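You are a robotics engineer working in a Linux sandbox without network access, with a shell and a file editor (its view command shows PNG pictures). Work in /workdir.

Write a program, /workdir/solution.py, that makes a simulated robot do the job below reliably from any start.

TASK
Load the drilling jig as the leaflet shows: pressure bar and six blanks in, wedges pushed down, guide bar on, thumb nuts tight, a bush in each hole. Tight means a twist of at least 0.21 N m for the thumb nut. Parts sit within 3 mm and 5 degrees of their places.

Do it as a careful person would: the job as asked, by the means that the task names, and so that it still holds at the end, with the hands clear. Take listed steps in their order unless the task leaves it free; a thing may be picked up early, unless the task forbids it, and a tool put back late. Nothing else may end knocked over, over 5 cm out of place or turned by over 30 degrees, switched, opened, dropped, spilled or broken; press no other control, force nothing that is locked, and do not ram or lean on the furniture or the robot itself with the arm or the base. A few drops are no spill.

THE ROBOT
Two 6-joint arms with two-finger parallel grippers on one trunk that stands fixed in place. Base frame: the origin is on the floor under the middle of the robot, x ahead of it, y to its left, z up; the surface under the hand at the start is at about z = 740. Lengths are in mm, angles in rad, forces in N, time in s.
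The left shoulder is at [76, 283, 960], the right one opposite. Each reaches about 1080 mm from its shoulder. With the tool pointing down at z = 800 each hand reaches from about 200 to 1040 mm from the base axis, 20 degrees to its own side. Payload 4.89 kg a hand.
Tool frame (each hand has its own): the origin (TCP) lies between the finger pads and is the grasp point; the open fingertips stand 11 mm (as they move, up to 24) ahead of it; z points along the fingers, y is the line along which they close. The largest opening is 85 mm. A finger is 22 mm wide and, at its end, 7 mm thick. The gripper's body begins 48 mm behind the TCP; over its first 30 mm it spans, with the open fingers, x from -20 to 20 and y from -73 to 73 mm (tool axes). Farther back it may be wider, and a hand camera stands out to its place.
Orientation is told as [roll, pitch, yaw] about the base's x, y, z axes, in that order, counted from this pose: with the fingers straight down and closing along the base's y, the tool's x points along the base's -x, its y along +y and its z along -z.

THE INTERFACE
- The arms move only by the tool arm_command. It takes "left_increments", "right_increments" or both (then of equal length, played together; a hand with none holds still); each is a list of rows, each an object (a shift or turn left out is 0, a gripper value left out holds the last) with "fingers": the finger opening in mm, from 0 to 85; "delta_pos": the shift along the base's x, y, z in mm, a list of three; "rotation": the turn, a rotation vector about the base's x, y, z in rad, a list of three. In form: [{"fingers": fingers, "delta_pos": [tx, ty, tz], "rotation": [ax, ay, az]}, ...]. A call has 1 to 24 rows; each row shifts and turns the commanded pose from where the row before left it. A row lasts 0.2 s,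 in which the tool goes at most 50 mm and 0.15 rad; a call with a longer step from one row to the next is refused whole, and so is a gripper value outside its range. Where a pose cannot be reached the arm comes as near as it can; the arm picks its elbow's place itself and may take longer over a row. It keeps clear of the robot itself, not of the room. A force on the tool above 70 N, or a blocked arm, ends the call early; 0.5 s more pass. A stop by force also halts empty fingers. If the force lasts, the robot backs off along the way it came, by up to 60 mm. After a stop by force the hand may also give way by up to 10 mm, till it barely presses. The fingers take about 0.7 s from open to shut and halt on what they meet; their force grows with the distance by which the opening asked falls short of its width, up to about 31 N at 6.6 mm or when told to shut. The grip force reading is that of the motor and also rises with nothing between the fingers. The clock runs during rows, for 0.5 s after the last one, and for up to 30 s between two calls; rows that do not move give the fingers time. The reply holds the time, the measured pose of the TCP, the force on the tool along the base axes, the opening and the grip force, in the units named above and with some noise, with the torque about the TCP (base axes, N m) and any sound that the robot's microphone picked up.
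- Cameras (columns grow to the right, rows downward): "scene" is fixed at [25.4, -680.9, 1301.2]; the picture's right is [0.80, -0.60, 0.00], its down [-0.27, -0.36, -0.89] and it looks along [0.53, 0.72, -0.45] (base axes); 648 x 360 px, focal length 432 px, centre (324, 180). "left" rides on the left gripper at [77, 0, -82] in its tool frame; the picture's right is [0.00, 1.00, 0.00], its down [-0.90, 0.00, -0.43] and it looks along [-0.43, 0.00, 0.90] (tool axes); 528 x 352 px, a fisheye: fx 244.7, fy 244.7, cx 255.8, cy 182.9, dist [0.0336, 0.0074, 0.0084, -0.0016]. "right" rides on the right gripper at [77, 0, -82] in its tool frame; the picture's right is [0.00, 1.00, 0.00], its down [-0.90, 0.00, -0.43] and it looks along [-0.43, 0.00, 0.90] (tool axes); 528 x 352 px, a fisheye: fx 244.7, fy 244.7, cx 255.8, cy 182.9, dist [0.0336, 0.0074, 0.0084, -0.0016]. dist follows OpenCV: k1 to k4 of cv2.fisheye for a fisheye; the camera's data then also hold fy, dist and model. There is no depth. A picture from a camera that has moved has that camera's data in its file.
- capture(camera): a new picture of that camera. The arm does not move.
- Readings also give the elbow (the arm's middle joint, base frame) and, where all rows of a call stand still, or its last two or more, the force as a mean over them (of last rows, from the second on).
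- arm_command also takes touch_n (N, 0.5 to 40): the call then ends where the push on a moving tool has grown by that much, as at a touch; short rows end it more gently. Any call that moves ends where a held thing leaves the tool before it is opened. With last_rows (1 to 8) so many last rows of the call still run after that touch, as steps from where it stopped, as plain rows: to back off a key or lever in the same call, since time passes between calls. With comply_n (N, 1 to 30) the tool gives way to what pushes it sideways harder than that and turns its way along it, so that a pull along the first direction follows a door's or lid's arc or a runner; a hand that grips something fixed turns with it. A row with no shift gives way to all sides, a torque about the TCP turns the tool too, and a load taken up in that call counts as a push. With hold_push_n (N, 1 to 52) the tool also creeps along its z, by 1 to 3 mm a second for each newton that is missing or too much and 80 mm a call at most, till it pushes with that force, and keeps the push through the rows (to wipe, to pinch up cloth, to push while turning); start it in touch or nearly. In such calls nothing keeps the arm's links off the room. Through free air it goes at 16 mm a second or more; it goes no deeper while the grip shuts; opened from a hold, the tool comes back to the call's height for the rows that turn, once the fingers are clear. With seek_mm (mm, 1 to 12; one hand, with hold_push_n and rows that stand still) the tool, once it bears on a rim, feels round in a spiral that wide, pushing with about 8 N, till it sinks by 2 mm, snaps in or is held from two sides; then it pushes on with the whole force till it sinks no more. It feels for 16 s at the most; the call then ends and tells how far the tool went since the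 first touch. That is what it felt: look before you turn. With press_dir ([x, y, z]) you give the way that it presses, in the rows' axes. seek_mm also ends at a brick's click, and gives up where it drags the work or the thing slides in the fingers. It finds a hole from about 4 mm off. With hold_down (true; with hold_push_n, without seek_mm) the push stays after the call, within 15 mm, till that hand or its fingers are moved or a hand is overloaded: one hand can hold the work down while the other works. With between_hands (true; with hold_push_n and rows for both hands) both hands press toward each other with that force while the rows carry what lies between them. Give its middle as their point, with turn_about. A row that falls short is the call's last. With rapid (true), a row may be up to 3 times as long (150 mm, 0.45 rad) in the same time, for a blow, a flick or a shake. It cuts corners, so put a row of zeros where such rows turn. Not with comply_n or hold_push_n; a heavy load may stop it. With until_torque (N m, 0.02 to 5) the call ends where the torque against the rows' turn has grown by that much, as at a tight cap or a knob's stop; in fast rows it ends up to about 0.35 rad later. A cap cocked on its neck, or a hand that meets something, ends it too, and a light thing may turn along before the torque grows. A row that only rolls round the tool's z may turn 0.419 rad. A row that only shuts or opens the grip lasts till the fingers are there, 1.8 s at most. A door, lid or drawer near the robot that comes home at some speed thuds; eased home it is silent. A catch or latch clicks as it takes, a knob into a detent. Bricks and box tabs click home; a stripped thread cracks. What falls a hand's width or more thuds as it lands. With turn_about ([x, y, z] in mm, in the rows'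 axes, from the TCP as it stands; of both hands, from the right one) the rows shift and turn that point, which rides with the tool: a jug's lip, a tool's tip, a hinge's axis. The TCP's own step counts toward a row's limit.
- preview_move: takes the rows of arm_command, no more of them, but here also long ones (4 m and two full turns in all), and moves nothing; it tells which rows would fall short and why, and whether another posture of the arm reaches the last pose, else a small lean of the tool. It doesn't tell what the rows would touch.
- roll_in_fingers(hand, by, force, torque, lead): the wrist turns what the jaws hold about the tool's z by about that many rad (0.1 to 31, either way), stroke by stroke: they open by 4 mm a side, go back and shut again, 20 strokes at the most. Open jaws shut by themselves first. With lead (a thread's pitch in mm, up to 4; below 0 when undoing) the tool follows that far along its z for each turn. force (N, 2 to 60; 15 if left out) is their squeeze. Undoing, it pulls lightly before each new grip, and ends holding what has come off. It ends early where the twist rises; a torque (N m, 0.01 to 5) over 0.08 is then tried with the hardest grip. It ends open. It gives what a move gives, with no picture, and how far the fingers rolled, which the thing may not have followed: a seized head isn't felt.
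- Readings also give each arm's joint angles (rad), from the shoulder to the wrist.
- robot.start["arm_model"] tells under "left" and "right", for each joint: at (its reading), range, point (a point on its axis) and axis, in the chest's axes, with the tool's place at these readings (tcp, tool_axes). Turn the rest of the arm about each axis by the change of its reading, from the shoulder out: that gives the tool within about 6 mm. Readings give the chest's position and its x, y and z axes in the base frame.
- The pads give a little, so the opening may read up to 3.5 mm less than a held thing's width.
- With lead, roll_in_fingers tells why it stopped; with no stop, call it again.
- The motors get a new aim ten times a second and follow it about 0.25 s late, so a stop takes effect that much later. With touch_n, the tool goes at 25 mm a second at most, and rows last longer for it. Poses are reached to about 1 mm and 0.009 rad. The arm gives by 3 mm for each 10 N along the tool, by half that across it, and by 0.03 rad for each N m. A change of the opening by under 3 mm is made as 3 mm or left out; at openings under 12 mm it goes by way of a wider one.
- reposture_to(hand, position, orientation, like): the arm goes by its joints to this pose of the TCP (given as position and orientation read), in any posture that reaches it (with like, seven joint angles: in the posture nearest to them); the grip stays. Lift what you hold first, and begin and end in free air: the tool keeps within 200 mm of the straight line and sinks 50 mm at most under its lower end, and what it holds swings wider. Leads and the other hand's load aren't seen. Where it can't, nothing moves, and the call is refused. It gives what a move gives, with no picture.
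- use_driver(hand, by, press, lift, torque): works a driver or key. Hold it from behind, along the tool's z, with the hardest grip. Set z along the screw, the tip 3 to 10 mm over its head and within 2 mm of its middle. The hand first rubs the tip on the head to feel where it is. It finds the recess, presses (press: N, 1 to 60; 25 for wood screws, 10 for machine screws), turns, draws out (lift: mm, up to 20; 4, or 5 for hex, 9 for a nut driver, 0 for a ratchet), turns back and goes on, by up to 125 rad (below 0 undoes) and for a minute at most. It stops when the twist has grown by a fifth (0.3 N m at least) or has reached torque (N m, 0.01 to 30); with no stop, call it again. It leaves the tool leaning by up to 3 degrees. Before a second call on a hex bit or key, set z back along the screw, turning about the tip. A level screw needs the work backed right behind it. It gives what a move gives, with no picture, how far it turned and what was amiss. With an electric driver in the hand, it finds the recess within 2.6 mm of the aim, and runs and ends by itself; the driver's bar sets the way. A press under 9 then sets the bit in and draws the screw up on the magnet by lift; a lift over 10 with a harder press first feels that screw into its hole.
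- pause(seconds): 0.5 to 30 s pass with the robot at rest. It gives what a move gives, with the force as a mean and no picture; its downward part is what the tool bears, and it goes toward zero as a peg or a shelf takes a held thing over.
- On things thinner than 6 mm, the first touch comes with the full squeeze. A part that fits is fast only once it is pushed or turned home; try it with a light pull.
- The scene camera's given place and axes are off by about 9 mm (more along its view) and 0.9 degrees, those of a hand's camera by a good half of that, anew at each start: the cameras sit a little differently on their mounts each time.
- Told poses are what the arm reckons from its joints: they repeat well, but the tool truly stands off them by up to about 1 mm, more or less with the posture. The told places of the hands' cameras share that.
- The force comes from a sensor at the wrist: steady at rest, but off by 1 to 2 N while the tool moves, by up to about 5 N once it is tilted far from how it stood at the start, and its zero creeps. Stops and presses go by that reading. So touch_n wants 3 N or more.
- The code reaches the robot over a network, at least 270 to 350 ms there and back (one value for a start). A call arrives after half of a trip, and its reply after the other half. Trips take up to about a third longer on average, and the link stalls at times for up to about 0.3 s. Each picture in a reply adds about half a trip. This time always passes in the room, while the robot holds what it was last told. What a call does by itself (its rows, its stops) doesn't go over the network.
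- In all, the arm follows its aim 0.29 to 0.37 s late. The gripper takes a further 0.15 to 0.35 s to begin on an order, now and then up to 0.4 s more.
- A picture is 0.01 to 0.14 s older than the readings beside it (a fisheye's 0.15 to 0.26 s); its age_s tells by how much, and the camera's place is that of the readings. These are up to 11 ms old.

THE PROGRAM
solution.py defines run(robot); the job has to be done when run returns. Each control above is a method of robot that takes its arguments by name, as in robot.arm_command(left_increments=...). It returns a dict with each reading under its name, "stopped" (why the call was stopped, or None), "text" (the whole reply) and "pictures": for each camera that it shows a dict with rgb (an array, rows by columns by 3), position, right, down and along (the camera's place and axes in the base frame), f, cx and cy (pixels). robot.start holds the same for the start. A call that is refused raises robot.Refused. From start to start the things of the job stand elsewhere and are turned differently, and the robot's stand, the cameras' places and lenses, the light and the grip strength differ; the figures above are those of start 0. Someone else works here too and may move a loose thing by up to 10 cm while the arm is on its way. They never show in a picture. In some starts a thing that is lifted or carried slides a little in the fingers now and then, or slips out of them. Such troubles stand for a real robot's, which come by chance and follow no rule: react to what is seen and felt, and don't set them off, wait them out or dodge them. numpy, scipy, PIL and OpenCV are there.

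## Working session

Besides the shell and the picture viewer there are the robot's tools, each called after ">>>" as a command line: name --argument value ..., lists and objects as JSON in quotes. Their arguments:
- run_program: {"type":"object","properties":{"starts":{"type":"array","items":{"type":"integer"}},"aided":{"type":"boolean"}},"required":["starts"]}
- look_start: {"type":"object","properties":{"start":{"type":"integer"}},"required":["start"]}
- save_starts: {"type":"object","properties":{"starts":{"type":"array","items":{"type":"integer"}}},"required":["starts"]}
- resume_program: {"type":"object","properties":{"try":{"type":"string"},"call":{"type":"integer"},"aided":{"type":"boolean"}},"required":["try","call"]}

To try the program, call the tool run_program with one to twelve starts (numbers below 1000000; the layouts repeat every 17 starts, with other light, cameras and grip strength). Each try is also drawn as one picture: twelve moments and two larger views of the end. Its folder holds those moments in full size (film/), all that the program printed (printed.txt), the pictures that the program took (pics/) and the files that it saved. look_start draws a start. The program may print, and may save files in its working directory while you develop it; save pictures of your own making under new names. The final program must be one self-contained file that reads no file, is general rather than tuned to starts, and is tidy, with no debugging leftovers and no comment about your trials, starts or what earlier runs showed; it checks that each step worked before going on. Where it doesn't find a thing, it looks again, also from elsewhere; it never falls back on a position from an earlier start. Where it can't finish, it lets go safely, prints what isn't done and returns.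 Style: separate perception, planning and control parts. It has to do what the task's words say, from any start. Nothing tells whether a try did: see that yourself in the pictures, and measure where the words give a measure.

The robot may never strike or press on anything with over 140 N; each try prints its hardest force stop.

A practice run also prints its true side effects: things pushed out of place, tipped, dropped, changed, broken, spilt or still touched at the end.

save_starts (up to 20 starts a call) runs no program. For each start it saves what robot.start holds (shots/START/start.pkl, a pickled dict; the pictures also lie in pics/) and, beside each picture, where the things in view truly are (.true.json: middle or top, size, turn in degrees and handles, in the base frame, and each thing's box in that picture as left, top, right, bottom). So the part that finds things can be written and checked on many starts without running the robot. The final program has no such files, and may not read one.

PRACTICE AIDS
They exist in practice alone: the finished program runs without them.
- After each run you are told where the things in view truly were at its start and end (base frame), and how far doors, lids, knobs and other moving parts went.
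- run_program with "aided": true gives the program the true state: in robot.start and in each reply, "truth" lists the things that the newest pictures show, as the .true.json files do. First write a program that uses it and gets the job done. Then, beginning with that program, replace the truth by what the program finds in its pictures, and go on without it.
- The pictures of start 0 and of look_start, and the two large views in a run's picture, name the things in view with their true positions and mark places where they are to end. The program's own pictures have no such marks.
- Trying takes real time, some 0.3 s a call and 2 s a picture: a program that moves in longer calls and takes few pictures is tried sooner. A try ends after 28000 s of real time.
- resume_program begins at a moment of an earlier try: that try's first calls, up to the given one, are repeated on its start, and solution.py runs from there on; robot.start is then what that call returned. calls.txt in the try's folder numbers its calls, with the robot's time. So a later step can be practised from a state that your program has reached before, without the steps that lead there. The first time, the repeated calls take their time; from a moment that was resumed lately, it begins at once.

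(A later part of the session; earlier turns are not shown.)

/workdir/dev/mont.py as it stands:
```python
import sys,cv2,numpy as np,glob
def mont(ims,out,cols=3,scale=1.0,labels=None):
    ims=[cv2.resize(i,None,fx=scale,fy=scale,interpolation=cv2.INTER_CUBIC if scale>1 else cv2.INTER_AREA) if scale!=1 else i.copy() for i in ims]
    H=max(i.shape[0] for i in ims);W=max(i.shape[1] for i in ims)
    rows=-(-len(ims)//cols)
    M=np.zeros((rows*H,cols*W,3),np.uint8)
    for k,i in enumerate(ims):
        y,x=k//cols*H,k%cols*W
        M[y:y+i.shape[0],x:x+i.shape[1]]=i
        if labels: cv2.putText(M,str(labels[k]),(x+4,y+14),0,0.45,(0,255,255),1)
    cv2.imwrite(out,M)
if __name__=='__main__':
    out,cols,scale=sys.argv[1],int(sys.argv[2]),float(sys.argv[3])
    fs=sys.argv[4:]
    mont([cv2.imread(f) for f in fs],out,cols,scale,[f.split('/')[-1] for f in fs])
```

```bash
cd /workdir; cat src/7_job.py
```

```text
# ======================================================================================
# The job
# ======================================================================================

ATTEMPTS, MOVES = 5, 6      # the tries at a step, and the moves of a part within one
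LIFT = 35.0                 # a part is lifted this far gently
TIGHT, THREAD = 0.37, 1.25  # the twist asked for on a thumb nut (N m), and its thread's pitch
PUSHES = (24, 34, 44)       # the pushes on a wedge or a bush, till it is down

SURVEY = {"right": ((500, -400), (700, -400), (680, -150), (500, -150)),
          "left": ((500, 350), (680, 350), (680, 120), (500, 120))}
# Attitudes of the hand for looking at something: yaw, and lean about the base's x and y.
ALL_ROUND = ((1.57, 0, 0), (0, 0.4, 0), (0, 0, -0.45), (0, 0, 0), (0, -0.4, 0), (-1.57, 0, 0))
SIDES = ((1.57, 0, -0.3), (0, 0, -0.4), (-1.57, 0, -0.3))
CLOSER = ((1.57, 0, 0), (0, 0, 0), (-1.57, 0, 0))
# Where a part is tried, along and across the jig, till it goes in.
DODGES = ((0, 0), (1.2, 0), (-1.2, 0), (0, -1.3), (0, 1.3), (3.2, 0), (-3.2, 0),
          (1.8, 1.5), (-1.8, -1.5), (-1.8, 1.5), (1.8, -1.5))


class Job:
    def __init__(self, robot):
        self.left, self.right = Arm(robot, "left"), Arm(robot, "right")
        self.arms = (self.right, self.left)
        self.world = World()

    # ---- getting about ----

    def travel(self, arm, goal, opening=None):
        """Takes a hand, with what it holds, over everything to the goal; the other one makes room."""
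        for other in self.arms:
            if other is not arm and np.linalg.norm(other.aim[:3, 3] - other.home[:3, 3]) > 20:
                self._travel(other, other.home)
        self._travel(arm, goal, opening)

    def _travel(self, arm, goal, opening=None):
        load = carry(arm.held, arm.part.shape.cloud) if arm.part else None
        up, *rest = route(arm.reach, arm.aim, goal, max(arm.opening, opening or 0), self.world.bodies(), load)
        if opening is not None and up[2, 3] > arm.aim[2, 3] + 1:
            arm.go(up)
        arm.go(up, *rest, opening=opening)

    # ---- looking ----

    def look_from(self, arm, poses):
        views = []
        for pose in poses:
            self.travel(arm, pose, 85)
            views.append(arm.look())
        return views

    def survey(self, arm, yaw=0.0):
        return self.look_from(arm, [pointing((x, y, TABLE + 320), yaw) for x, y in SURVEY[arm.name]])

    def look_at(self, arm, target, distance, attitudes):
        for distance in (distance, distance + 50, distance + 100):
            poses = looks_at(arm.reach, arm.camera.mount, target, distance, attitudes, self.world.bodies())
            if len(poses) > len(attitudes) / 2:
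                break
        return self.look_from(arm, poses)

    def find_fixture(self, kind, views, count, least):
        """Finds a fixture in the views, or else in new ones from other sides."""
        doubt = (4, 4, 0, 0, 0, 0.03) if all(view.camera.calibrated for view in views) else (8, 8, 7, 0, 0, 0.03)
        for yaw in (None, 1.2, -1.2):
            if yaw:
                views = [view for arm in self.arms for view in self.survey(arm, yaw)]
            body = find_fixture(kind, views, doubt, count, self.world.bodies())
            if body.score > least:
                return body
        raise Trouble(f"the {kind.name} is not to be found")

    def take_stock(self):
        """Finds everything on the bench, and the true places of the hands' cameras."""
        world = self.world = World()
        self._travel(self.left, self.left.home)
        right, left = (self.survey(arm) for arm in self.arms)
        world.jig = self.find_fixture(JIG, right, 4, 0.33)
        world.leaflet = self.find_fixture(LEAFLET, right, 4, 0.4)
        views = right + left
        for arm, own in ((self.left, left), (self.right, right)):
            close = self.look_at(arm, carry(world.jig.pose, (0, -10, 60)), 280, ALL_ROUND)
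            world.jig = calibrate(arm.camera, own, close, world.jig)
            if world.jig.score < 0.35:
                raise Trouble(f"the {arm.name} camera does not make out the jig")
            views += close
        world.leaflet = fit_body(world.leaflet, views, (8, 8, 0, 0, 0, 0.02), [world.jig])
        world.leaflet.pose[2, 3] = TABLE
        world.rack = self.find_fixture(RACK, views, 2, 0.35)
        world.loose = find_racked(world.rack, views, [world.jig])
        world.board = self.find_fixture(BOARD, views, 2, 0.45)
        world.find_parts(views)

    def search_near(self, arm, kind, place, span=140, attitudes=CLOSER):
        target = np.r_[place[:2], np.clip(place[2], TABLE + 10, TABLE + 70)]
        views = self.look_at(arm, target, 200 + span * 0.7, attitudes)
        self.world.find_again(kind, views, [(value - span, value + span) for value in place[:2]], checked=True)

    def search_everywhere(self, kind):
        """Looks for what is missing of a kind: on the jig, all over the bench, on the board and on the rack."""
        world = self.world
        self.search_near(self.right, kind, world.jig.middle, 170, ALL_ROUND)
        for yaw in (0.0, 1.4, -1.4):
            if world.missing(kind):
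                world.find_again(kind, [view for arm in self.arms for view in self.survey(arm, yaw)], BENCH)
        for fixture in (world.board, world.rack):
            if world.missing(kind):
                self.search_near(self.arms_for(fixture)[0], kind, fixture.middle, 110, ALL_ROUND)
        if not world.lying(kind):
            raise Trouble(f"no {kind.name} is to be found")

    def sits(self, arm, seat):
        """Looks whether a part is at its seat, from where the hand is and then from other sides."""
        view = arm.look()
        self.world.refit_jig(view)
        return (self.world.shows_seated(seat, [view])
                or self.world.shows_seated(seat, self.look_at(arm, self.world.seated[seat].middle, 200, SIDES)))

    # ---- handling a part ----

    def arms_for(self, part):
        return self.arms[::-1] if self.world.racked(part) or part.middle[1] > 170 else self.arms

    def plan(self, parts, ways):
        """A part that one of the ways can move, with the arm, the move and its maker; those on the bench last."""
        for part in sorted(parts, key=lambda part: (part.middle[2] < TABLE + 20, -part.score)):
            for (planner, make), arm in itertools.product(ways, self.arms_for(part)):
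                move = planner(arm.reach, arm.camera.mount, part, self.world.bodies(part))
                if move:
                    return part, arm, move, make
        return None

    def move_one(self, parts, *ways):
        """Moves one of the parts in one of the ways, or else into the open. Tells whether there was room to.

        If it is gone, or if it is not yet sure how one of them lies, it looks for that instead.
        """
        for part in parts:
            if not (part.upright or part.checked):
                self.search_near(self.arms_for(part)[0], part.kind, part.middle, 30)
                return True
        planned = self.plan(parts, (*ways, (plan_setting_down, self.put_aside), (plan_drag, self.drag)))
        if not planned:
            return False
        part, arm, move, make = planned
        if self.pick(arm, part, move):
            make(arm, move)
        else:
            self.world.loose.remove(part)
            self.search_near(arm, part.kind, part.middle)
        return True

    def make_room(self, part):
        """Moves a small part away from one that cannot be gripped, or else looks again how that one lies."""
        small = [other for other in self.world.loose if other.kind in (NUT, BUSH) and other is not part]
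        if not self.move_one([other for other in small if part.distance(other.middle[None])[0] < 60]):
            self.search_near(self.arms_for(part)[0], part.kind, part.middle, 120, ALL_ROUND)

    def clear_round_jig(self):
        """Brings into the open what the loaded jig would leave no room to grip."""
        reaches = [arm.reach for arm in self.arms]
        for kind in (GUIDE, NUT, BUSH):
            if self.world.missing(kind):
                self.search_everywhere(kind)
            for _ in range(2 * MOVES):
                if not self.move_one([part for part in self.world.lying(kind)
                                      if hemmed_in(reaches, self.right.camera.mount, part, self.world)]):
                    break

    def pick(self, arm, part, move):
        """Looks at a part from close by, if need be from other sides, and grips it. Tells whether it was there."""
        grip, opening, planned, others = move.grip, move.pick.opening, part.pose, self.world.bodies(part)
        tool = move.pick.pose @ grip.tool
        hover = hover_over(arm.reach, tool, opening, self.world.bodies())
        hidden = not in_sight(tool, grip.width, hover @ arm.camera.mount, others)
        views = self.look_at(arm, part.middle, 200, CLOSER) if hidden else []
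        self.travel(arm, hover, opening)
        if not self.world.refit_part(part, views + [arm.look()]):
            return False
        tool = part.pose @ inverse(planned) @ tool
        if hand_room(arm.reach, tool, opening, others) < 0.5:
            raise Trouble(f"the {part.kind.name} lies nearer to something than it seemed")
        arm.go(arm.reach.raised(tool, arm.aim[2, 3] - tool[2, 3] - 8))
        if arm.feel(tool, touch=4) and arm.pose[2, 3] > tool[2, 3] + 3:
            arm.rise(hover[2, 3] - arm.aim[2, 3], step=12)
            return False
        x, _, z = (inverse(arm.pose) @ tool)[:3, 3]
        self.world.loose.remove(part)
        arm.take(part, shift(x, 0, z) @ inverse(grip.tool), grip.width)
        return True

    def sight_load(self, arm):
        """Sees how the part lies between the pads. Gives the view."""
        view = arm.look()
        starts = [arm.held] if np.allclose(arm.held, arm.gripped) else [arm.gripped, arm.held]
        held, support = max((fit_held(arm.part.kind, start, view, self.world.bodies()) for start in starts),
                            key=lambda fit: fit[1])
        if support > SEEN:
            arm.held = held
        arm.part.pose = view.tool @ arm.held
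        return view

    def leave(self, arm, pose, opening):
        """Lets go of a part that is on the bench at this pose."""
        kind = arm.let_go(opening).kind
        self.world.loose.append(Body(kind, pose, score=1.0, checked=kind is BAR))
        arm.rise(50, step=10)

    def set_down(self, arm, goal, opening):
        """Stands or lays what the hand holds on the bench."""
        self.travel(arm, shift(z=45) @ goal @ inverse(arm.held))
        self.sight_load(arm)
        tool = goal @ inverse(arm.held)
        arm.go(shift(z=10) @ tool, step=12)
        arm.feel(shift(z=-4) @ tool, touch=3, step=1.2)
        self.leave(arm, goal, opening)

    def lift_out(self, arm, height=LIFT):
        if not arm.lift(height):
            raise Trouble(f"the {arm.part.kind.name} is stuck")

    def put_aside(self, arm, move):
        self.lift_out(arm)
        self.set_down(arm, move.place.pose, move.place.opening)

    def drag(self, arm, move):
        arm.feel(shift(*(move.place.pose - move.pick.pose)[:3, 3] + (0, 0, 1)) @ arm.aim, touch=15)
        self.leave(arm, shift(z=-1) @ arm.pose @ arm.held, move.place.opening)

    # ---- putting a part in ----

    def height_over(self, arm, seat):
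        """How far the held part's middle is over where it would be in its seat."""
        middle = seat.kind.shape.middle
        return carry(arm.pose @ arm.held, middle)[2] - carry(seat.pose(self.world.jig), middle)[2]

    def feel_for_stop(self, arm, tool):
        """Dips one end of the pressure bar and slides it up to its stop. Gives the tool's true place."""
        jig, dip = self.world.jig.pose, STOP_TOP - FLOOR - 7
        corner = BAR_SEAT.pose(self.world.jig) @ shift(x=BAR.shape.size[0] / 2)

        def dipped(x, z):
            return nudge(tool, (x, 0, z, 0, 0.07, 0), corner)

        arm.go(dipped(-4, BAR_SEAT.mouth + 4))
        arm.feel(dipped(-4, dip), step=3)
        if arm.pose[2, 3] > dipped(-4, dip)[2, 3] + 3 or not arm.feel(dipped(7, dip), touch=3.5, step=0.5):
            return tool
        found = (arm.pose - dipped(0, dip))[:3, 3] @ jig[:3, 0]
        tool = nudge(tool, (found - 0.6, 0, 0, 0, 0, 0), jig)
        arm.play(arm.reach.between(arm.aim, shift(z=dip - 3) @ tool, 1))
        return tool

    def sink(self, arm, seat):
        """Feels straight down to the seat from where the part is. Tells whether it is in."""
        arm.feel(shift(z=-3 - self.height_over(arm, seat)) @ arm.pose, touch=seat.touch, step=2)
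        return self.height_over(arm, seat) < seat.slack

    def rub_onto_studs(self, arm, seat):
        """Rubs the guide bar about on the studs' tips, in ever wider loops, till it has sunk over both."""
        along, across = self.world.jig.pose[:3, :2].T
        for sway in (2.5, 3.5, 4.5, 5.5, 6.5, 6.5):
            arm.rub([shift(*min(sway, 4.5) * np.cos(angle) * along + sway * np.sin(angle) * across) @ arm.aim
                     for angle in np.linspace(0, 2 * np.pi, 17)] + [arm.aim])
            if self.height_over(arm, seat) < 7:
                break
        return self.sink(arm, seat)

    def twist_home(self, arm, seat, tool):
        """Twists a bush that sticks in its hole to and fro, as far as the hand has room, till it is down."""
        def turned(pose, angle):
            return nudge(pose, (0, 0, 0, 0, 0, angle), shift(*(tool @ arm.held)[:3, 3]))

        def is_clear(angle):
            pose = turned(shift(z=1) @ tool, angle)
            return arm.reach.can(pose) and hand_room(arm.reach, pose, arm.width + 5, self.world.bodies()) > 1

        now = 0.0
        for most in (0.5, -0.5, 1.0, -1.0):
            angle = max(itertools.takewhile(is_clear, np.linspace(0, most, 6)[1:]), key=abs, default=0.0)
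            arm.rub([turned(arm.aim, part) for part in np.linspace(0, angle - now, 17)])
            now = angle
            if self.height_over(arm, seat) < 2.5:
                break
        return self.sink(arm, seat)

    def lower(self, arm, seat, tool):
        """Feels the held part's way down to where the tool would have it seated. Tells whether it is in."""
        if seat is GUIDE_SEAT:
            return self.rub_onto_studs(arm, seat)
        arm.feel(shift(z=-3) @ tool, touch=seat.touch, step=2)
        if seat.kind is NUT and not arm.seek(5):
            return False
        if seat.kind is BUSH and 2.5 < self.height_over(arm, seat) < SHANK - 1:
            return self.twist_home(arm, seat, tool)
        return self.height_over(arm, seat) < seat.slack

    def insert(self, arm, seat, likeness):
        """Brings the held part over its seat, sights both, and tries it there and round about."""
        def tool_at(dodge=(0, 0)):
            return seat.pose(self.world.jig) @ shift(*dodge) @ likeness @ inverse(arm.held)

        self.travel(arm, shift(z=seat.entry) @ tool_at())
        for dodge in DODGES:
            self.world.refit_jig(self.sight_load(arm), arm.part)
            tool = tool_at(dodge)
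            if seat is BAR_SEAT:
                tool = self.feel_for_stop(arm, tool)
            else:
                arm.go(shift(z=seat.mouth + 5) @ tool, step=12)
            if self.lower(arm, seat, tool):
                return
            self.lift_out(arm, seat.entry - self.height_over(arm, seat))
        raise Trouble(f"the {seat.kind.name} does not go in")

    def tighten(self, arm):
        """Runs the nut between the fingers down its stud till it is tight, which leaves the hand open."""
        if not any(arm.screw(TIGHT, THREAD) for _ in range(6)):
            raise Trouble("a thumb nut does not get tight")
        arm.part = None

    def put_in(self, seat, arm, move):
        """Puts the held part into its seat and leaves it there. If it is then not seen there, it is sought."""
        world, part, opening = self.world, arm.part, move.place.opening
        if arm.lift(LIFT):
            self.insert(arm, seat, inverse(seat.pose(world.jig)) @ move.place.pose)
        elif not (world.stands_in(part, seat)
                  and self.lower(arm, seat, shift(z=-self.height_over(arm, seat)) @ arm.aim)):
            raise Trouble(f"the {seat.kind.name} is stuck")
        if hand_room(arm.reach, shift(z=2) @ arm.pose, opening, world.bodies()) < 1:
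            opening = arm.width + 4.5
        if seat.kind is NUT:
            self.tighten(arm)
        else:
            arm.let_go(opening)
        part.pose = shift(z=max(self.height_over(arm, seat), 0) * (seat.kind is WEDGE)) @ seat.pose(world.jig)
        world.seated[seat] = part
        arm.rise(50, step=12)
        if seat.kind is not WEDGE and not self.sits(arm, seat):
            self.search_near(arm, seat.kind, world.seated.pop(seat).middle)

    def fill(self, seat):
        """Gets a part into a seat, if need be by way of an open place."""
        most_lean = 1.0 if seat.kind in (BLANK, WEDGE) else 0.1
        for _ in range(MOVES):
            if not self.world.lying(seat.kind):
                self.search_everywhere(seat.kind)
            to_seat = partial(plan_move, goals=[seat.pose(self.world.jig)], most_lean=most_lean)
            parts = self.world.parts_for(seat)
            if not self.move_one(parts, (to_seat, partial(self.put_in, seat))):
                self.make_room(parts[0])
                raise Trouble(f"there was no room to grip the {seat.kind.name}")
            if seat in self.world.seated:
                return
        raise Trouble(f"the {seat.kind.name} is not to be brought to the jig")

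    def recover(self):
        """Gets the hands empty and clear after a step that did not work."""
        for arm in self.arms:
            if arm.part and arm.holds() and arm.lift(LIFT):
                part = replace(arm.part, pose=arm.pose @ arm.held)
                spot = next(free_spots(arm.reach, part, self.world.bodies()))
                self.set_down(arm, part.kind.resting(frame(part.pose[:3, :3]), *spot), arm.width + 10)
            elif arm.part:
                part = arm.let_go(min(max(arm.opening, arm.width) + 8, 85))
                arm.rise(40, step=12)
                self.search_near(arm, part.kind, part.middle)

    # ---- pushing things home ----

    def poke_over(self, point, quarters, height, *touched):
        """Brings shut fingertips over a point. Gives the arm, and the pose that has them at the point."""
        for arm in self.arms[::-1]:
            tool = plan_poke(arm.reach, self.world.jig, point, quarters, self.world.bodies(*touched))
            if arm.reach.can(shift(z=CROSSING - point[2]) @ tool):
                self.travel(arm, shift(z=height) @ tool, 0)
                return arm, tool
        raise Trouble("the jig is out of reach")

    def close_up_bar(self):
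        """Pushes the pressure bar up to the blanks, which opens the notches for the wedges."""
        jig = self.world.jig
        arm, tool = self.poke_over(carry(jig.pose, (0, -50, FLOOR + 20)), (1,), 45)
        if arm.feel(tool) or not arm.feel(nudge(tool, (0, 20, 0, 0, 0, 0), jig.pose), touch=10, step=1):
            raise Trouble("the pressure bar is not felt where it should be")
        arm.go(tool, shift(z=45) @ tool, step=12)
        self.world.seated[BAR_SEAT].pose = jig.pose @ shift(0, -20.5, FLOOR)

    def push_down(self, seat, leeway):
        """Pushes a part down with the shut fingertips, and feels whether it ends within the leeway of its place."""
        part, place = self.world.seated[seat], seat.pose(self.world.jig)
        arm, tool = self.poke_over(carry(place, (0, 0, part.shape.size[2])), range(4), seat.slack + 10, part)
        height = np.inf
        if arm.feel(shift(z=-8) @ tool, step=2):
            for force in PUSHES:
                if height > 0.8 and arm.press(force):
                    height = arm.pose[2, 3] - tool[2, 3]
        arm.rise(50, step=12)
        if height > leeway:
            raise Trouble(f"a {part.kind.name} does not go down")
        part.pose = shift(z=height) @ place

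    # ---- the whole ----

    def inspect(self):
        """Looks the loaded jig over; a nut or bush that is not home is put in again."""
        arm, world = self.right, self.world
        views = self.look_at(arm, carry(world.jig.pose, (0, -20, 100)), 260, SIDES)
        for seat in SEATS:
            if seat not in world.seated:
                self.fill(seat)
            elif not (world.shows_seated(seat, views) or self.sits(arm, seat)):
                if seat.kind in (NUT, BUSH):
                    self.search_near(arm, seat.kind, world.seated.pop(seat).middle)
                raise Trouble(f"the {seat.kind.name} is not seen at its place")

    def steps(self):
        def filling(seats):
            return [(f"{seat.kind.name} in place", partial(self.fill, seat)) for seat in seats]

        def pushing(seats, leeway):
            return [(f"{seat.kind.name} pushed down", partial(self.push_down, seat, leeway)) for seat in seats]

        # Each wedge is pushed twice, since the other one's push may ease it.
        return [("things found", self.take_stock), ("room made", self.clear_round_jig),
                *filling([BAR_SEAT, *BLANK_SEATS]), ("pressure bar against the blanks", self.close_up_bar),
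                *filling(WEDGE_SEATS), *pushing(WEDGE_SEATS * 2, 1.5),
                *filling([GUIDE_SEAT, *NUT_SEATS, *BUSH_SEATS]), *pushing(BUSH_SEATS, 2.5),
                ("last look", self.inspect)]

    def attempt(self, step):
        """Tries a step a few times, each time with empty hands. Tells whether it worked."""
        for _ in range(ATTEMPTS):
            try:
                self.recover()
                step()
                return True
            except Trouble as trouble:
                print(f"trouble: {trouble}")
        return False

    def withdraw(self):
        for arm in self.arms:
            self._travel(arm, arm.home)


def run(robot):
    job = Job(robot)
    steps = job.steps()
    while steps and job.attempt(steps[0][1]):
        del steps[0]
    if not job.attempt(job.withdraw):
        steps.append(("hands clear", None))
    if steps:
        print("not done: " + ", ".join(dict.fromkeys(name for name, _ in steps)))
```

```bash
cd /workdir; cat dev/hooks.py; cat dev/ex_slip.py; cat dev/sl.sh; cat dev/lib.py; cat dev/edit.py; ls runs | tail -20
```

```text
# ---------------- development hooks ----------------
import pickle as _pickle, time as _time, traceback as _traceback
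np.set_printoptions(precision=1, suppress=True, linewidth=220)
_D = dict(n=0, truth=[], t=0, log=[], job=None, prints=0, resume=None)
_NAMES = {'pressure bar': 'pressure bar', 'blank': 'slat blank', 'wedge': 'clamping wedge', 'guide bar': 'guide bar', 'bush': 'drill bush', 'thumb nut': 'thumb nut'}
_KINDS = {k.name: k for k in (JIG, LEAFLET, RACK, BOARD, BAR, BLANK, WEDGE, GUIDE, NUT, BUSH)}
_F = open('log.txt', 'w')
def _p(*a): _F.write(f"[{_D['n']} {_D['t']:.0f}s] " + ' '.join(map(str, a)) + '\n'); _F.flush()
_print = print
def print(*a):
    _p('PRINT', *a); _D['prints'] += 1
    if _D['prints'] < 6 or 'end' in a[0] or 'CRASH' in a[0] or 'not done' in a[0]: _print(_D['n'], *a)
class _Robot:
    def __init__(s, r):
        s._r = r; s.start = r.start; s.Refused = r.Refused
        if _D['resume']: s.start = {**_D['resume']['start'], **{k: v for k, v in r.start.items() if k != 'pictures'}}
    def __getattr__(s, name):
        f = getattr(s._r, name)
        def call(**kw):
            r = f(**kw); _D['n'] += 1; _D['t'] = r.get('time', _D['t'])
            if 'truth' in r: _D['truth'] = r['truth']
            extra = [l for l in r['text'].split('\n') if not l.startswith(('left_', 'right_', 'time', 'chest', 'stopped', 'truth')) and 'stops so far' not in l and 'joints allow' not in l] if name != 'capture' else []
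            if (r.get('stopped') and 'changed by as much' not in r['stopped']) or extra: _p('   !', name, r.get('stopped'), extra)
            return r
        return call
def _tr(body):
    T = [t for t in (_D['truth'] or []) if t['name'] == _NAMES.get(body.kind.name)]
    if not T: return ''
    t = min(T, key=lambda t: np.linalg.norm(body.middle - t['centre']))
    return f"err{body.middle - t['centre']} tilt{t['tilt']}"
def _yaw(p): return round(float(np.degrees(np.arctan2(p[1, 0], p[0, 0]))), 1)
def _hook(owner, name, after):
    f = owner[name] if isinstance(owner, dict) else getattr(owner, name)
    def g(*a, **k):
        r = f(*a, **k); after(r, *a, **k); return r
    if isinstance(owner, dict): owner[name] = g
    else: setattr(owner, name, g)
def _b(b): return b and (b.kind.name, b.pose.copy(), b.score)
def _ub(b): return b and Body(_KINDS[b[0]], b[1].copy(), b[2])
def _state(j):
    w = j.world
    return dict(fix={k: _b(getattr(w, k)) for k in ('jig', 'leaflet', 'rack', 'board')}, loose=[_b(b) for b in w.loose], first=[_b(b) for b in w.first_parts],
                seated={SEATS.index(s): _b(b) for s, b in w.seated.items()},
                arms={a.name: dict(aim=a.aim, checks=a.checks.copy(), held=a.held, gripped=a.gripped, width=a.width, part=_b(a.part), camera=dict(a.camera.__dict__)) for a in j.arms})
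def _restore(j, s):
    w = j.world
    for k, b in s['fix'].items(): setattr(w, k, _ub(b))
    w.loose = [_ub(b) for b in s['loose']]; w.first_parts = [_ub(b) for b in s['first']]; w.seated = {SEATS[i]: _ub(b) for i, b in s['seated'].items()}
    for a in j.arms:
        d = dict(s['arms'][a.name]); a.camera.__dict__.update(d.pop('camera')); a.part = _ub(d.pop('part')); a.__dict__.update(d)
    for hand, pic, opening in _D['resume'].get('views', []):
        v = View(dict(pic, rgb=cv2.imdecode(pic['rgb'], 1)), getattr(j, hand).camera, opening); w.first_views.append(v)
def _look(v, arm):
    v.n = _D['n']; j = _D['job']
    _D['log'].append(dict(n=v.n, hand=arm.name, opening=arm.opening, told=v.told, mount=arm.camera.mount, error=arm.camera.error, tint=arm.camera.bench_tint, truth=_D['truth'], fits=[],
                          bodies=[_b(b) for b in j.world.bodies()], held=arm.part and (arm.part.kind.name, arm.held.copy()), state=_state(j)))
    v.entry = _D['log'][-1]
_hook(Arm, 'look', _look)
def _fit(r, body, views, doubt, *a):
    if len(views) == 1 or (0 < len(views) < 4 and a[1:]):
        for v in views: v.entry['fits'].append((body.kind.name, body.pose.copy(), r.pose, r.score))
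        d = inverse(body.pose) @ r.pose
        if body.kind is not JIG: _p(f'   fit{len(views)} {body.kind.name} {r.score:.2f} d{r.middle - body.middle} r{np.degrees(rotation_vector(d[:3, :3]))} {_tr(r)}')
        else: _p(f'   jig {r.score:.2f} {r.pose[:3, 3]} {_yaw(r.pose)}')
_hook(globals(), 'fit_body', _fit)
def _held(r, kind, held, view, others):
    view.entry['fits'].append((kind.name, view.tool @ held, view.tool @ r[0], r[1]))
    pads = shift(z=fingertip(view.opening) - 8); d = inverse(pads) @ r[0] @ inverse(held) @ pads
    _p(f'   held {kind.name} {r[1]:.2f} w{view.opening} F{[a for a in _D['job'].arms if a.part][0].force} T{[a for a in _D['job'].arms if a.part][0].torque * 100}', '' if np.allclose(d, np.eye(4), atol=1e-4) else f'SLID d{d[:3, 3]} r{np.degrees(rotation_vector(d[:3, :3]))}', _tr(Body(kind, view.tool @ r[0])))
_hook(globals(), 'fit_held', _held)
_hook(globals(), 'calibrate', lambda r, cam, far, close, jig: _p(f'calibrated {len(close)} {r.score:.2f} {r.pose[:3, 3]} {_yaw(r.pose)} mount {cam.error[:3, 3]} {1000 * rotation_vector(cam.error[:3, :3])}'))
_hook(globals(), 'find_lying', lambda r, kind, *a: _p('found', kind.name, ' '.join(f'{b.score:.2f}{b.middle[:2].round()}z{b.pose[2, 2]:.0f}' for b in r)))
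_hook(globals(), 'find_racked', lambda r, *a: _p('racked', ' '.join(f'{b.kind.name[0]}{b.score:.2f}' for b in r)))
_hook(globals(), 'find_fixture', lambda r, *a: _p('fixture', r.kind.name, f'{r.score:.2f} {r.pose[:3, 3]} {_yaw(r.pose)}'))
_hook(World, 'is_foreign', lambda r, w, b: _p('   foreign', r, b.middle))
def _plan(r, job, parts, ways):
    if not r: return parts and _p('NOPLAN', [(b.kind.name, b.middle) for b in parts])
    part, arm, m, make = r; way = getattr(make, '__name__', 'seat'); a, b = m.pick.pose @ m.grip.tool, m.place.pose @ m.grip.tool
    _p(f"PLAN {part.kind.name} {make.args[0].x if way == 'seat' else ''} {arm.name} {way} from {part.middle} cost {m.grip.cost:.1f} {m.pick.cost:.1f} {m.place.cost:.1f} yaw {np.degrees(arm.reach.coordinates(a)[3]):.0f}>{np.degrees(arm.reach.coordinates(b)[3]):.0f} slant {np.degrees(slant(a)):.0f}>{np.degrees(slant(b)):.0f} open {m.pick.opening} {m.place.opening}")
_hook(Job, 'plan', _plan)
_hook(Arm, 'feel', lambda r, arm, goal, **k: _p(f'   feel {r} rest{arm.pose[:3, 3] - goal[:3, 3]} rot{np.degrees(rotation_vector(arm.pose[:3, :3] @ goal[:3, :3].T))} F{arm.force} w{arm.opening}'))
_hook(Arm, 'press', lambda r, arm, force: _p(f'   press {r} tip {arm.pose[2, 3] - fingertip(0):.1f} F{arm.force}'))
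_hook(Arm, 'screw', lambda r, arm, *a: _p(f'   screw {r} z{(arm.pose @ arm.held)[2, 3]:.1f} F{arm.force} w{arm.opening}'))
_hook(Arm, 'seek', lambda r, arm, *a: _p(f'   seek {r} {(arm.pose @ arm.held)[:3, 3]} F{arm.force}'))
_hook(Arm, 'is_caught', lambda r, arm: _p('   CAUGHT', r))
_hook(World, 'find_in_seat', lambda r, *a: _p('   in seat', [(b.middle, round(b.score, 2)) for b in r]))
_hook(World, 'shows_seated', lambda r, w, seat, views: r or _p('   NOT SHOWN', seat.kind.name, seat.x))
_hook(Arm, 'rub', lambda r, arm, *a: _p(f'   rub {(arm.pose @ arm.held)[:3, 3]} {_yaw(arm.pose)} F{arm.force} T{arm.torque * 100}'))
def _read(r, arm, reply): arm.torque = np.array(reply[f'{arm.name}_torque'])
_hook(Arm, 'read', _read)
_hook(Job, 'feel_for_stop', lambda r, job, arm, tool: _p('   stop', (r - tool)[:3, 3]))
def _init(r, job, robot):
    _D.update(job=job)
    if _D['resume']: _restore(job, _D['resume']['state']); _D['n'] = _D['resume']['n']
_hook(Job, '__init__', _init)
_run = run
def run(robot):
    t = _time.process_time(); wrapped = _Robot(robot)
    start = {**wrapped.start, 'pictures': {k: {**p, 'rgb': None} for k, p in wrapped.start['pictures'].items()}}
    try: _run(wrapped)
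    except Exception: print('CRASH ' + _traceback.format_exc())
    print('end; cpu', round(_time.process_time() - t), 'seated', len(_D['job'].world.seated))
    _pickle.dump(_D['log'], open('log.pkl', 'wb')); _pickle.dump(start, open('start.pkl', 'wb'))


# slip test: opens the fingers somewhere on the way to the jig, and lets the program recover
_R = np.random.default_rng(int(_time.time() * 1000) % 100000)
_LEFT = {}
_insert = Job.insert
def _slip_insert(self, arm, seat, likeness):
    k = seat.kind.name
    if _LEFT.setdefault(k, _SLIPS.get(k, 0)) > 0 and (k != 'bush' or _R.random() < 0.6):
        _LEFT[k] -= 1; _D['armed'] = True
    return _insert(self, arm, seat, likeness)
Job.insert = _slip_insert
_play = Arm.play
def _slip_play(self, poses, opening=None, **options):
    if self.part and _D.get('armed') and not options:
        _D['armed'] = False
        k = max(1, int(len(poses) * _R.uniform(_FROM, 0.95)))
        _play(self, poses[:k]); _play(self, [self.aim], self.width + 12); _play(self, [self.aim] * 3); _play(self, [self.aim], 0)
        _p('SLIP', self.part.kind.name, carry(inverse(_D['job'].world.jig.pose) @ self.pose @ self.held, self.part.shape.middle))
        return 'the held thing left the tool'
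    return _play(self, poses, opening, **options)
Arm.play = _slip_play
_hook(globals(), 'find_strays', lambda r, kind, *a: _p('strays', kind.name, ' '.join(f'{b.score:.2f}{b.middle.round()}z{b.pose[2, 2]:.1f}' for b in r[:4]), _tr(r[0]) if r else ''))
def _again(r, w, kind, *a, **k):
    _p('AGAIN', kind.name, 'missing', w.missing(kind), [f'{b.score:.2f}{b.middle.round()} {_tr(b)}' for b in w.lying(kind)], 'TRUTH', [(carry(inverse(w.jig.pose), t['centre']).round().tolist(), t['tilt']) for t in _D['truth'] if t['name'] == _NAMES[kind.name]] if w.missing(kind) else '')
_hook(World, 'find_again', _again)
#!/bin/bash
# sl.sh RUN FROMCALL [N]: the recovery story of a run
awk -v from=$2 '{n=substr($1,2)+0} n>=from' /workdir/runs/$1/log.txt | grep "SLIP\|AGAIN\|strays\|NOPLAN\|PRINT\|foreign True\|PLAN\|NOT SHOWN" | sed 's/ err\[[^]]*\] tilt0//g; s/ cost [0-9. ]*//; s/ open .*//; s/  */ /g' | cut -c1-${4:-200} | head -${3:-40}
"""Load the program's sections into this namespace, for offline tests."""
import glob,os,pickle,sys,time
sys.path.insert(0,'/workdir/dev')
for _f in sorted(glob.glob('/workdir/src/[0-9]_*.py')): exec(compile(open(_f).read(),_f,'exec'))
from mont import mont
np.set_printoptions(precision=2,suppress=True,linewidth=200)
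def survey_log(layout):
    return pickle.load(open(glob.glob(f'/workdir/runs/01[89]_start{layout+17}/log.pkl')[0],'rb'))
def tool_of(r,h): return frame(Rotation.from_euler('xyz',r[h+'_orientation']).as_matrix()@np.diag([-1.,1,-1]),r[h+'_position'])
def survey_views(k):
    L=survey_log(k); S=L[0]['state']
    cams={h:Camera(L[0]['reply']['pictures'][h],tool_of(S,h)) for h in('left','right')}
    V={h:[View(e['reply']['pictures'][h],cams[h],85) for e in L[1:] if h in e['reply']['pictures']] for h in cams}
    return L,cams,V
def yaw_of(p): return np.degrees(np.arctan2(p[1,0],p[0,0]))
def overlay(view,bodies,K=2,crop=None,others=None):
    im=cv2.resize(view.rgb[...,::-1],None,fx=K,fy=K,interpolation=cv2.INTER_CUBIC)
    for b in bodies:
        rel=inverse(view.pose)@b.pose
        p,_,_=view.outline(b.shape,rel,[o for o in (bodies if others is None else others) if o is not b])
        for q in np.rint((view.pixels(carry(rel,p))+.5)*K-.5).astype(int): im[q[1],q[0]]=(255,0,255)
    if crop is not None:
        c=np.rint(view.project(np.array([crop[0]]))[0]).astype(int); r=crop[1]
        im=cv2.copyMakeBorder(im,*[r*K]*4,cv2.BORDER_CONSTANT); c=np.clip(c,0,[527,351]); im=im[c[1]*K:(c[1]+2*r)*K,c[0]*K:(c[0]+2*r)*K]
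    return im
def survey_cal(k):
    L,cams,V=survey_views(k); C=pickle.load(open(f'/workdir/dev/cal/{k}.pkl','rb'))
    for h in cams:
        cams[h].error=C[h][1]; cams[h].calibrated=True
        for v in V[h]: v.mask_hand(); v.tints
    T={}
    for e in L:
        for t in e['reply'].get('truth',[]): T[t['name'],tuple(t['centre'])]=t
    return V['right']+V['left'],Body(JIG,C['right'][0]),list(T.values())
KINDS={k.name:k for k in(JIG,LEAFLET,RACK,BOARD,BAR,BLANK,WEDGE,GUIDE,NUT,BUSH)}
def bodies_of(k): return [Body(KINDS[n],p,s) for n,p,s in pickle.load(open(f'/workdir/dev/cal/b{k}.pkl','rb'))]
import json
def run_dir(name): return glob.glob(f'/workdir/runs/*{name}')[-1] if not os.path.isdir(name) else name
def run_log(name):
    L=pickle.load(open(run_dir(name)+'/log.pkl','rb'))
    fs=sorted((f[:-4] for f in glob.glob(run_dir(name)+'/pics/*.png') if not os.path.basename(f).startswith('000')),key=lambda f:int(os.path.basename(f).split('_')[0]))
    for e,f in zip(L,fs[len(fs)-len(L):]): e['file']=f
    return {e['n']:e for e in L}
def view_of(name,e):
    base=e['file']
    pic=json.load(open(base+'.json')); pic['rgb']=cv2.imread(base+'.png')[...,::-1].copy()
    cam=Camera(pic,np.eye(4)); cam.mount=e['mount']; cam.error=e['error']; cam.calibrated=not np.allclose(e['error'],np.eye(4)); cam.bench_tint=e['tint']
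    v=View(pic,cam,e['opening']); v.told=e['told']; v.tool=v.told@inverse(cam.mount); v.mask_hand(); return v
def known_of(e): return [Body(KINDS[n],p,s) for n,p,s in e['bodies']]
def show(name,ns,out='/tmp/o.png',K=2,crop=None,cols=2,plain=False):
    L=run_log(name); ims=[]
    for n in ns:
        e=L[n]; v=view_of(name,e); B=[Body(KINDS[k],b,s) for k,a,b,s in e['fits']]
        c=None if crop is None else (B[-1].middle,crop)
        ims.append(overlay(v,[] if plain else B,K,c))
    mont(ims,out,cols,1.0,[str(n) for n in ns])
NAMES={'pressure bar':'pressure bar','blank':'slat blank','wedge':'clamping wedge','guide bar':'guide bar','bush':'drill bush','thumb nut':'thumb nut'}
def truth_of(e,body):
    T=[t for t in e['truth'] if t['name']==NAMES.get(body.kind.name)]
    return min(T,key=lambda t:np.linalg.norm(body.middle-t['centre'])) if T else None
def world_of(e):
    s=e['state']; w=World(); ub=lambda b:b and Body(KINDS[b[0]],b[1].copy(),b[2],True)
    for k,b in s['fix'].items(): setattr(w,k,ub(b))
    w.loose=[ub(b) for b in s['loose']]; w.seated={SEATS[i]:ub(b) for i,b in s['seated'].items()}; return w
def reaches_of(name):
    S=pickle.load(open(run_dir(name)+'/start.pkl','rb'))
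    return {h:Reach(np.add(S['arm_model'][h]['point'][0],S['chest position'])) for h in ('right','left')}
def sub(f,a,b,n=1):
    s=open('/workdir/src/'+f).read(); assert s.count(a)==n,(f,a,s.count(a)); open('/workdir/src/'+f,'w').write(s.replace(a,b))
def between(f,start,end,new):
    s=open('/workdir/src/'+f).read(); i=s.index(start); j=s.index(end,i); open('/workdir/src/'+f,'w').write(s[:i]+new+s[j:])
061_start104
061_start105
061_start106
061_start107
062_start120
062_start121
062_start122
062_start123
062_start124
062_start125
062_start126
062_start127
063_start128
063_start129
063_start130
063_start131
063_start132
063_start133
063_start134
063_start135
```

```bash
cd /workdir; dev/sl.sh 063_start131 0 200 260 | grep -n -A30 "SLIP" | head -70
```

```text
18:[301 1086s] SLIP bush [ 71. 131.7 156.6]
19-[301 1086s] PRINT trouble: the right arm did not arrive: the held thing left the tool
20-[309 1104s] strays bush 0.82[ 722. -239. 755.]z1.0 0.82[ 787. -213. 753.]z1.0 0.77[ 787. -211. 757.]z1.0 0.74[ 787. -211. 759.]z1.0
21-[309 1104s] AGAIN bush missing 0 ['0.68[467. -69. 753.]', '0.66[ 503. -311. 753.]', '0.78[ 787. -213. 753.]', '0.70[ 722. -239. 755.]', '0.64[798. -55. 749.] err[-1. 0.4 0.7] tilt77', '0.57[ 783. -175. 749.] err[-0.7 0.8 0.7] tilt77'] TRUTH 
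22-[309 1104s] PLAN bush -85 right seat from [ 787. -213. 753.]yaw -70>-60 slant 0>0
23-[323 1142s] PLAN bush -51 right seat from [ 721.6 -239.5 754.7]yaw 68>60 slant 0>0
24:[335 1169s] SLIP bush [ 61.3 13. 206.3]
25-[335 1169s] PRINT trouble: the right arm did not arrive: the held thing left the tool
26-[343 1184s] strays bush 0.80[700. -90. 909.]z1.0 0.61[798. -55. 748.]z0.2 0.61[ 783. -175. 750.]z0.2 0.61[ 783. -175. 749.]z0.2
27-[343 1184s] AGAIN bush missing 0 ['0.68[467. -69. 753.]', '0.66[ 503. -311. 753.]', '0.68[700. -90. 909.]', '0.64[798. -55. 749.] err[-1.2 0.3 0.7] tilt77', '0.64[ 783. -175. 749.] err[-0.7 1.2 0.7] tilt77'] TRUTH 
28-[343 1184s] PLAN bush -51 right seat from [700.2 -89.7 909.2]yaw 19>50 slant 0>0
29:[354 1216s] SLIP bush [-50.8 -0.1 182.3]
30-[354 1216s] PRINT trouble: the right arm did not arrive: the held thing left the tool
31-[362 1232s] strays bush 0.82[688. 21. 903.]z1.0 0.54[798. -54. 749.]z0.2 0.54[798. -54. 749.]z0.2 0.54[688. 21. 909.]z-1.0 err[-0.7 -0.1 -0.6] tilt1
32-[362 1232s] AGAIN bush missing 0 ['0.68[467. -69. 753.]', '0.66[ 503. -311. 753.]', '0.64[ 783. -175. 749.] err[-0.7 1.2 0.7] tilt77', '0.82[688. 21. 903.] err[-0.7 0. -0.5] tilt1', '0.59[798. -54. 749.] err[-1.1 1.3 0.7] tilt77'] TRUTH 
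33-[362 1232s] PLAN bush -51 right seat from [688.3 21. 903.5]yaw 80>60 slant 0>0
34:[374 1266s] SLIP bush [-51.2 -0.5 182.7]
35-[374 1266s] PRINT trouble: the right arm did not arrive: the held thing left the tool
36-[382 1281s] strays bush 0.55[797. -62. 748.]z0.9 0.54[798. -54. 748.]z0.2 0.53[798. -54. 748.]z0.8 0.51[793. -59. 756.]z-0.9 err[-2.5 -6.7 -0.1] tilt77
37-[382 1281s] AGAIN bush missing 1 ['0.68[467. -69. 753.]', '0.66[ 503. -311. 753.]', '0.64[ 783. -175. 749.] err[-0.7 1.2 0.7] tilt77', '0.58[798. -54. 749.] err[-1.1 1.4 0.7] tilt77'] TRUTH [([-63.0, 152.0, 9.0], 77), ([39.0, -221.0, 13.0], 0), ([282.0, -185.0
38-[382 1281s] PLAN bush -51 right seat from [467.1 -68.7 753. ]yaw 30>50 slant 0>0
39-[400 1336s] PLAN bush -17 right seat from [ 502.7 -311.4 753. ]yaw 0>50 slant 0>0
40-[414 1367s] PLAN bush right put_aside from [ 783.3 -174.8 748.7]yaw 58>-0 slant 33>45
41-[428 1402s] PLAN bush 17 right seat from [ 530. -300. 753.]yaw 0>50 slant 0>0
42-[444 1436s] PLAN bush right put_aside from [797.9 -53.6 748.7]yaw 64>80 slant 27>52
43-[458 1469s] PLAN bush 51 right seat from [ 530. -300. 753.]yaw -0>50 slant 0>0
44-[484 1522s] strays bush 0.53[838. 33. 750.]z0.4 0.51[838. 40. 747.]z0.9 0.48[839. 33. 748.]z0.2 0.48[838. 33. 749.]z0.2 err[-2.4 0. 1.7] tilt77
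45-[484 1522s] AGAIN bush missing 0 ['0.35[838. 33. 749.] err[-2. -0.2 0.7] tilt77'] TRUTH 
46-[484 1522s] PLAN bush right put_aside from [838. 32.8 748.7]yaw -13>-21 slant 10>6
47-[489 1563s] PRINT trouble: the right hand does not hold the bush as it should
48-[491 1568s] PRINT CRASH Traceback (most recent call last):
49- found += [replace(body, score=0.85 * body.score) for body in find_strays(kind, views, area, others)
50- File "solution.py", line 883, in find_strays
51-[491 1568s] PRINT end; cpu 174 seated 17
```

```bash
cd /workdir; ls runs/063_start131 | head; ls runs/063_start131/film | head -20; cat runs/063_start131/printed.txt | head -30
```

```text
calls.txt
film
film.png
log.pkl
log.txt
pics
printed.txt
solution.py
start.pkl
00_0s.png
01_37s.png
02_74s.png
03_150s.png
04_217s.png
05_308s.png
06_426s.png
07_594s.png
08_984s.png
09_1153s.png
10_1351s.png
11_1568s.png
281 trouble: the right hand does not hold the bush as it should
301 trouble: the right arm did not arrive: the held thing left the tool
335 trouble: the right arm did not arrive: the held thing left the tool
354 trouble: the right arm did not arrive: the held thing left the tool
374 trouble: the right arm did not arrive: the held thing left the tool
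491 CRASH Traceback (most recent call last):
  File "solution.py", line 2063, in run
    try: _run(wrapped)
         ~~~~^^^^^^^^^
  File "solution.py", line 1956, in run
    while steps and job.attempt(steps[0][1]):
                    ~~~~~~~~~~~^^^^^^^^^^^^^
  File "solution.py", line 1941, in attempt
    self.recover()
    ~~~~~~~~~~~~^^
  File "solution.py", line 1873, in recover
    self.search_near(arm, part.kind, part.middle)
    ~~~~~~~~~~~~~~~~^^^^^^^^^^^^^^^^^^^^^^^^^^^^^
  File "solution.py", line 1603, in search_near
    self.world.find_again(kind, views, [(value - span, value + span) for value in place[:2]], checked=True)
    ~~~~~~~~~~~~~~~~~~~~~^^^^^^^^^^^^^^^^^^^^^^^^^^^^^^^^^^^^^^^^^^^^^^^^^^^^^^^^^^^^^^^^^^^^^^^^^^^^^^^^^^
  File "solution.py", line 1998, in g
    r = f(*a, **k); after(r, *a, **k); return r
  File "solution.py", line 974, in find_again
    found += [replace(body, score=0.85 * body.score) for body in find_strays(kind, views, area, others)
                                                                 ~~~~~~~~~~~^^^^^^^^^^^^^^^^^^^^^^^^^^^
  File "solution.py", line 1998, in g
    r = f(*a, **k); after(r, *a, **k); return r
  File "solution.py", line 883, in find_strays
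    volume = colour_volume(kind, views, area, pitch, others)
```

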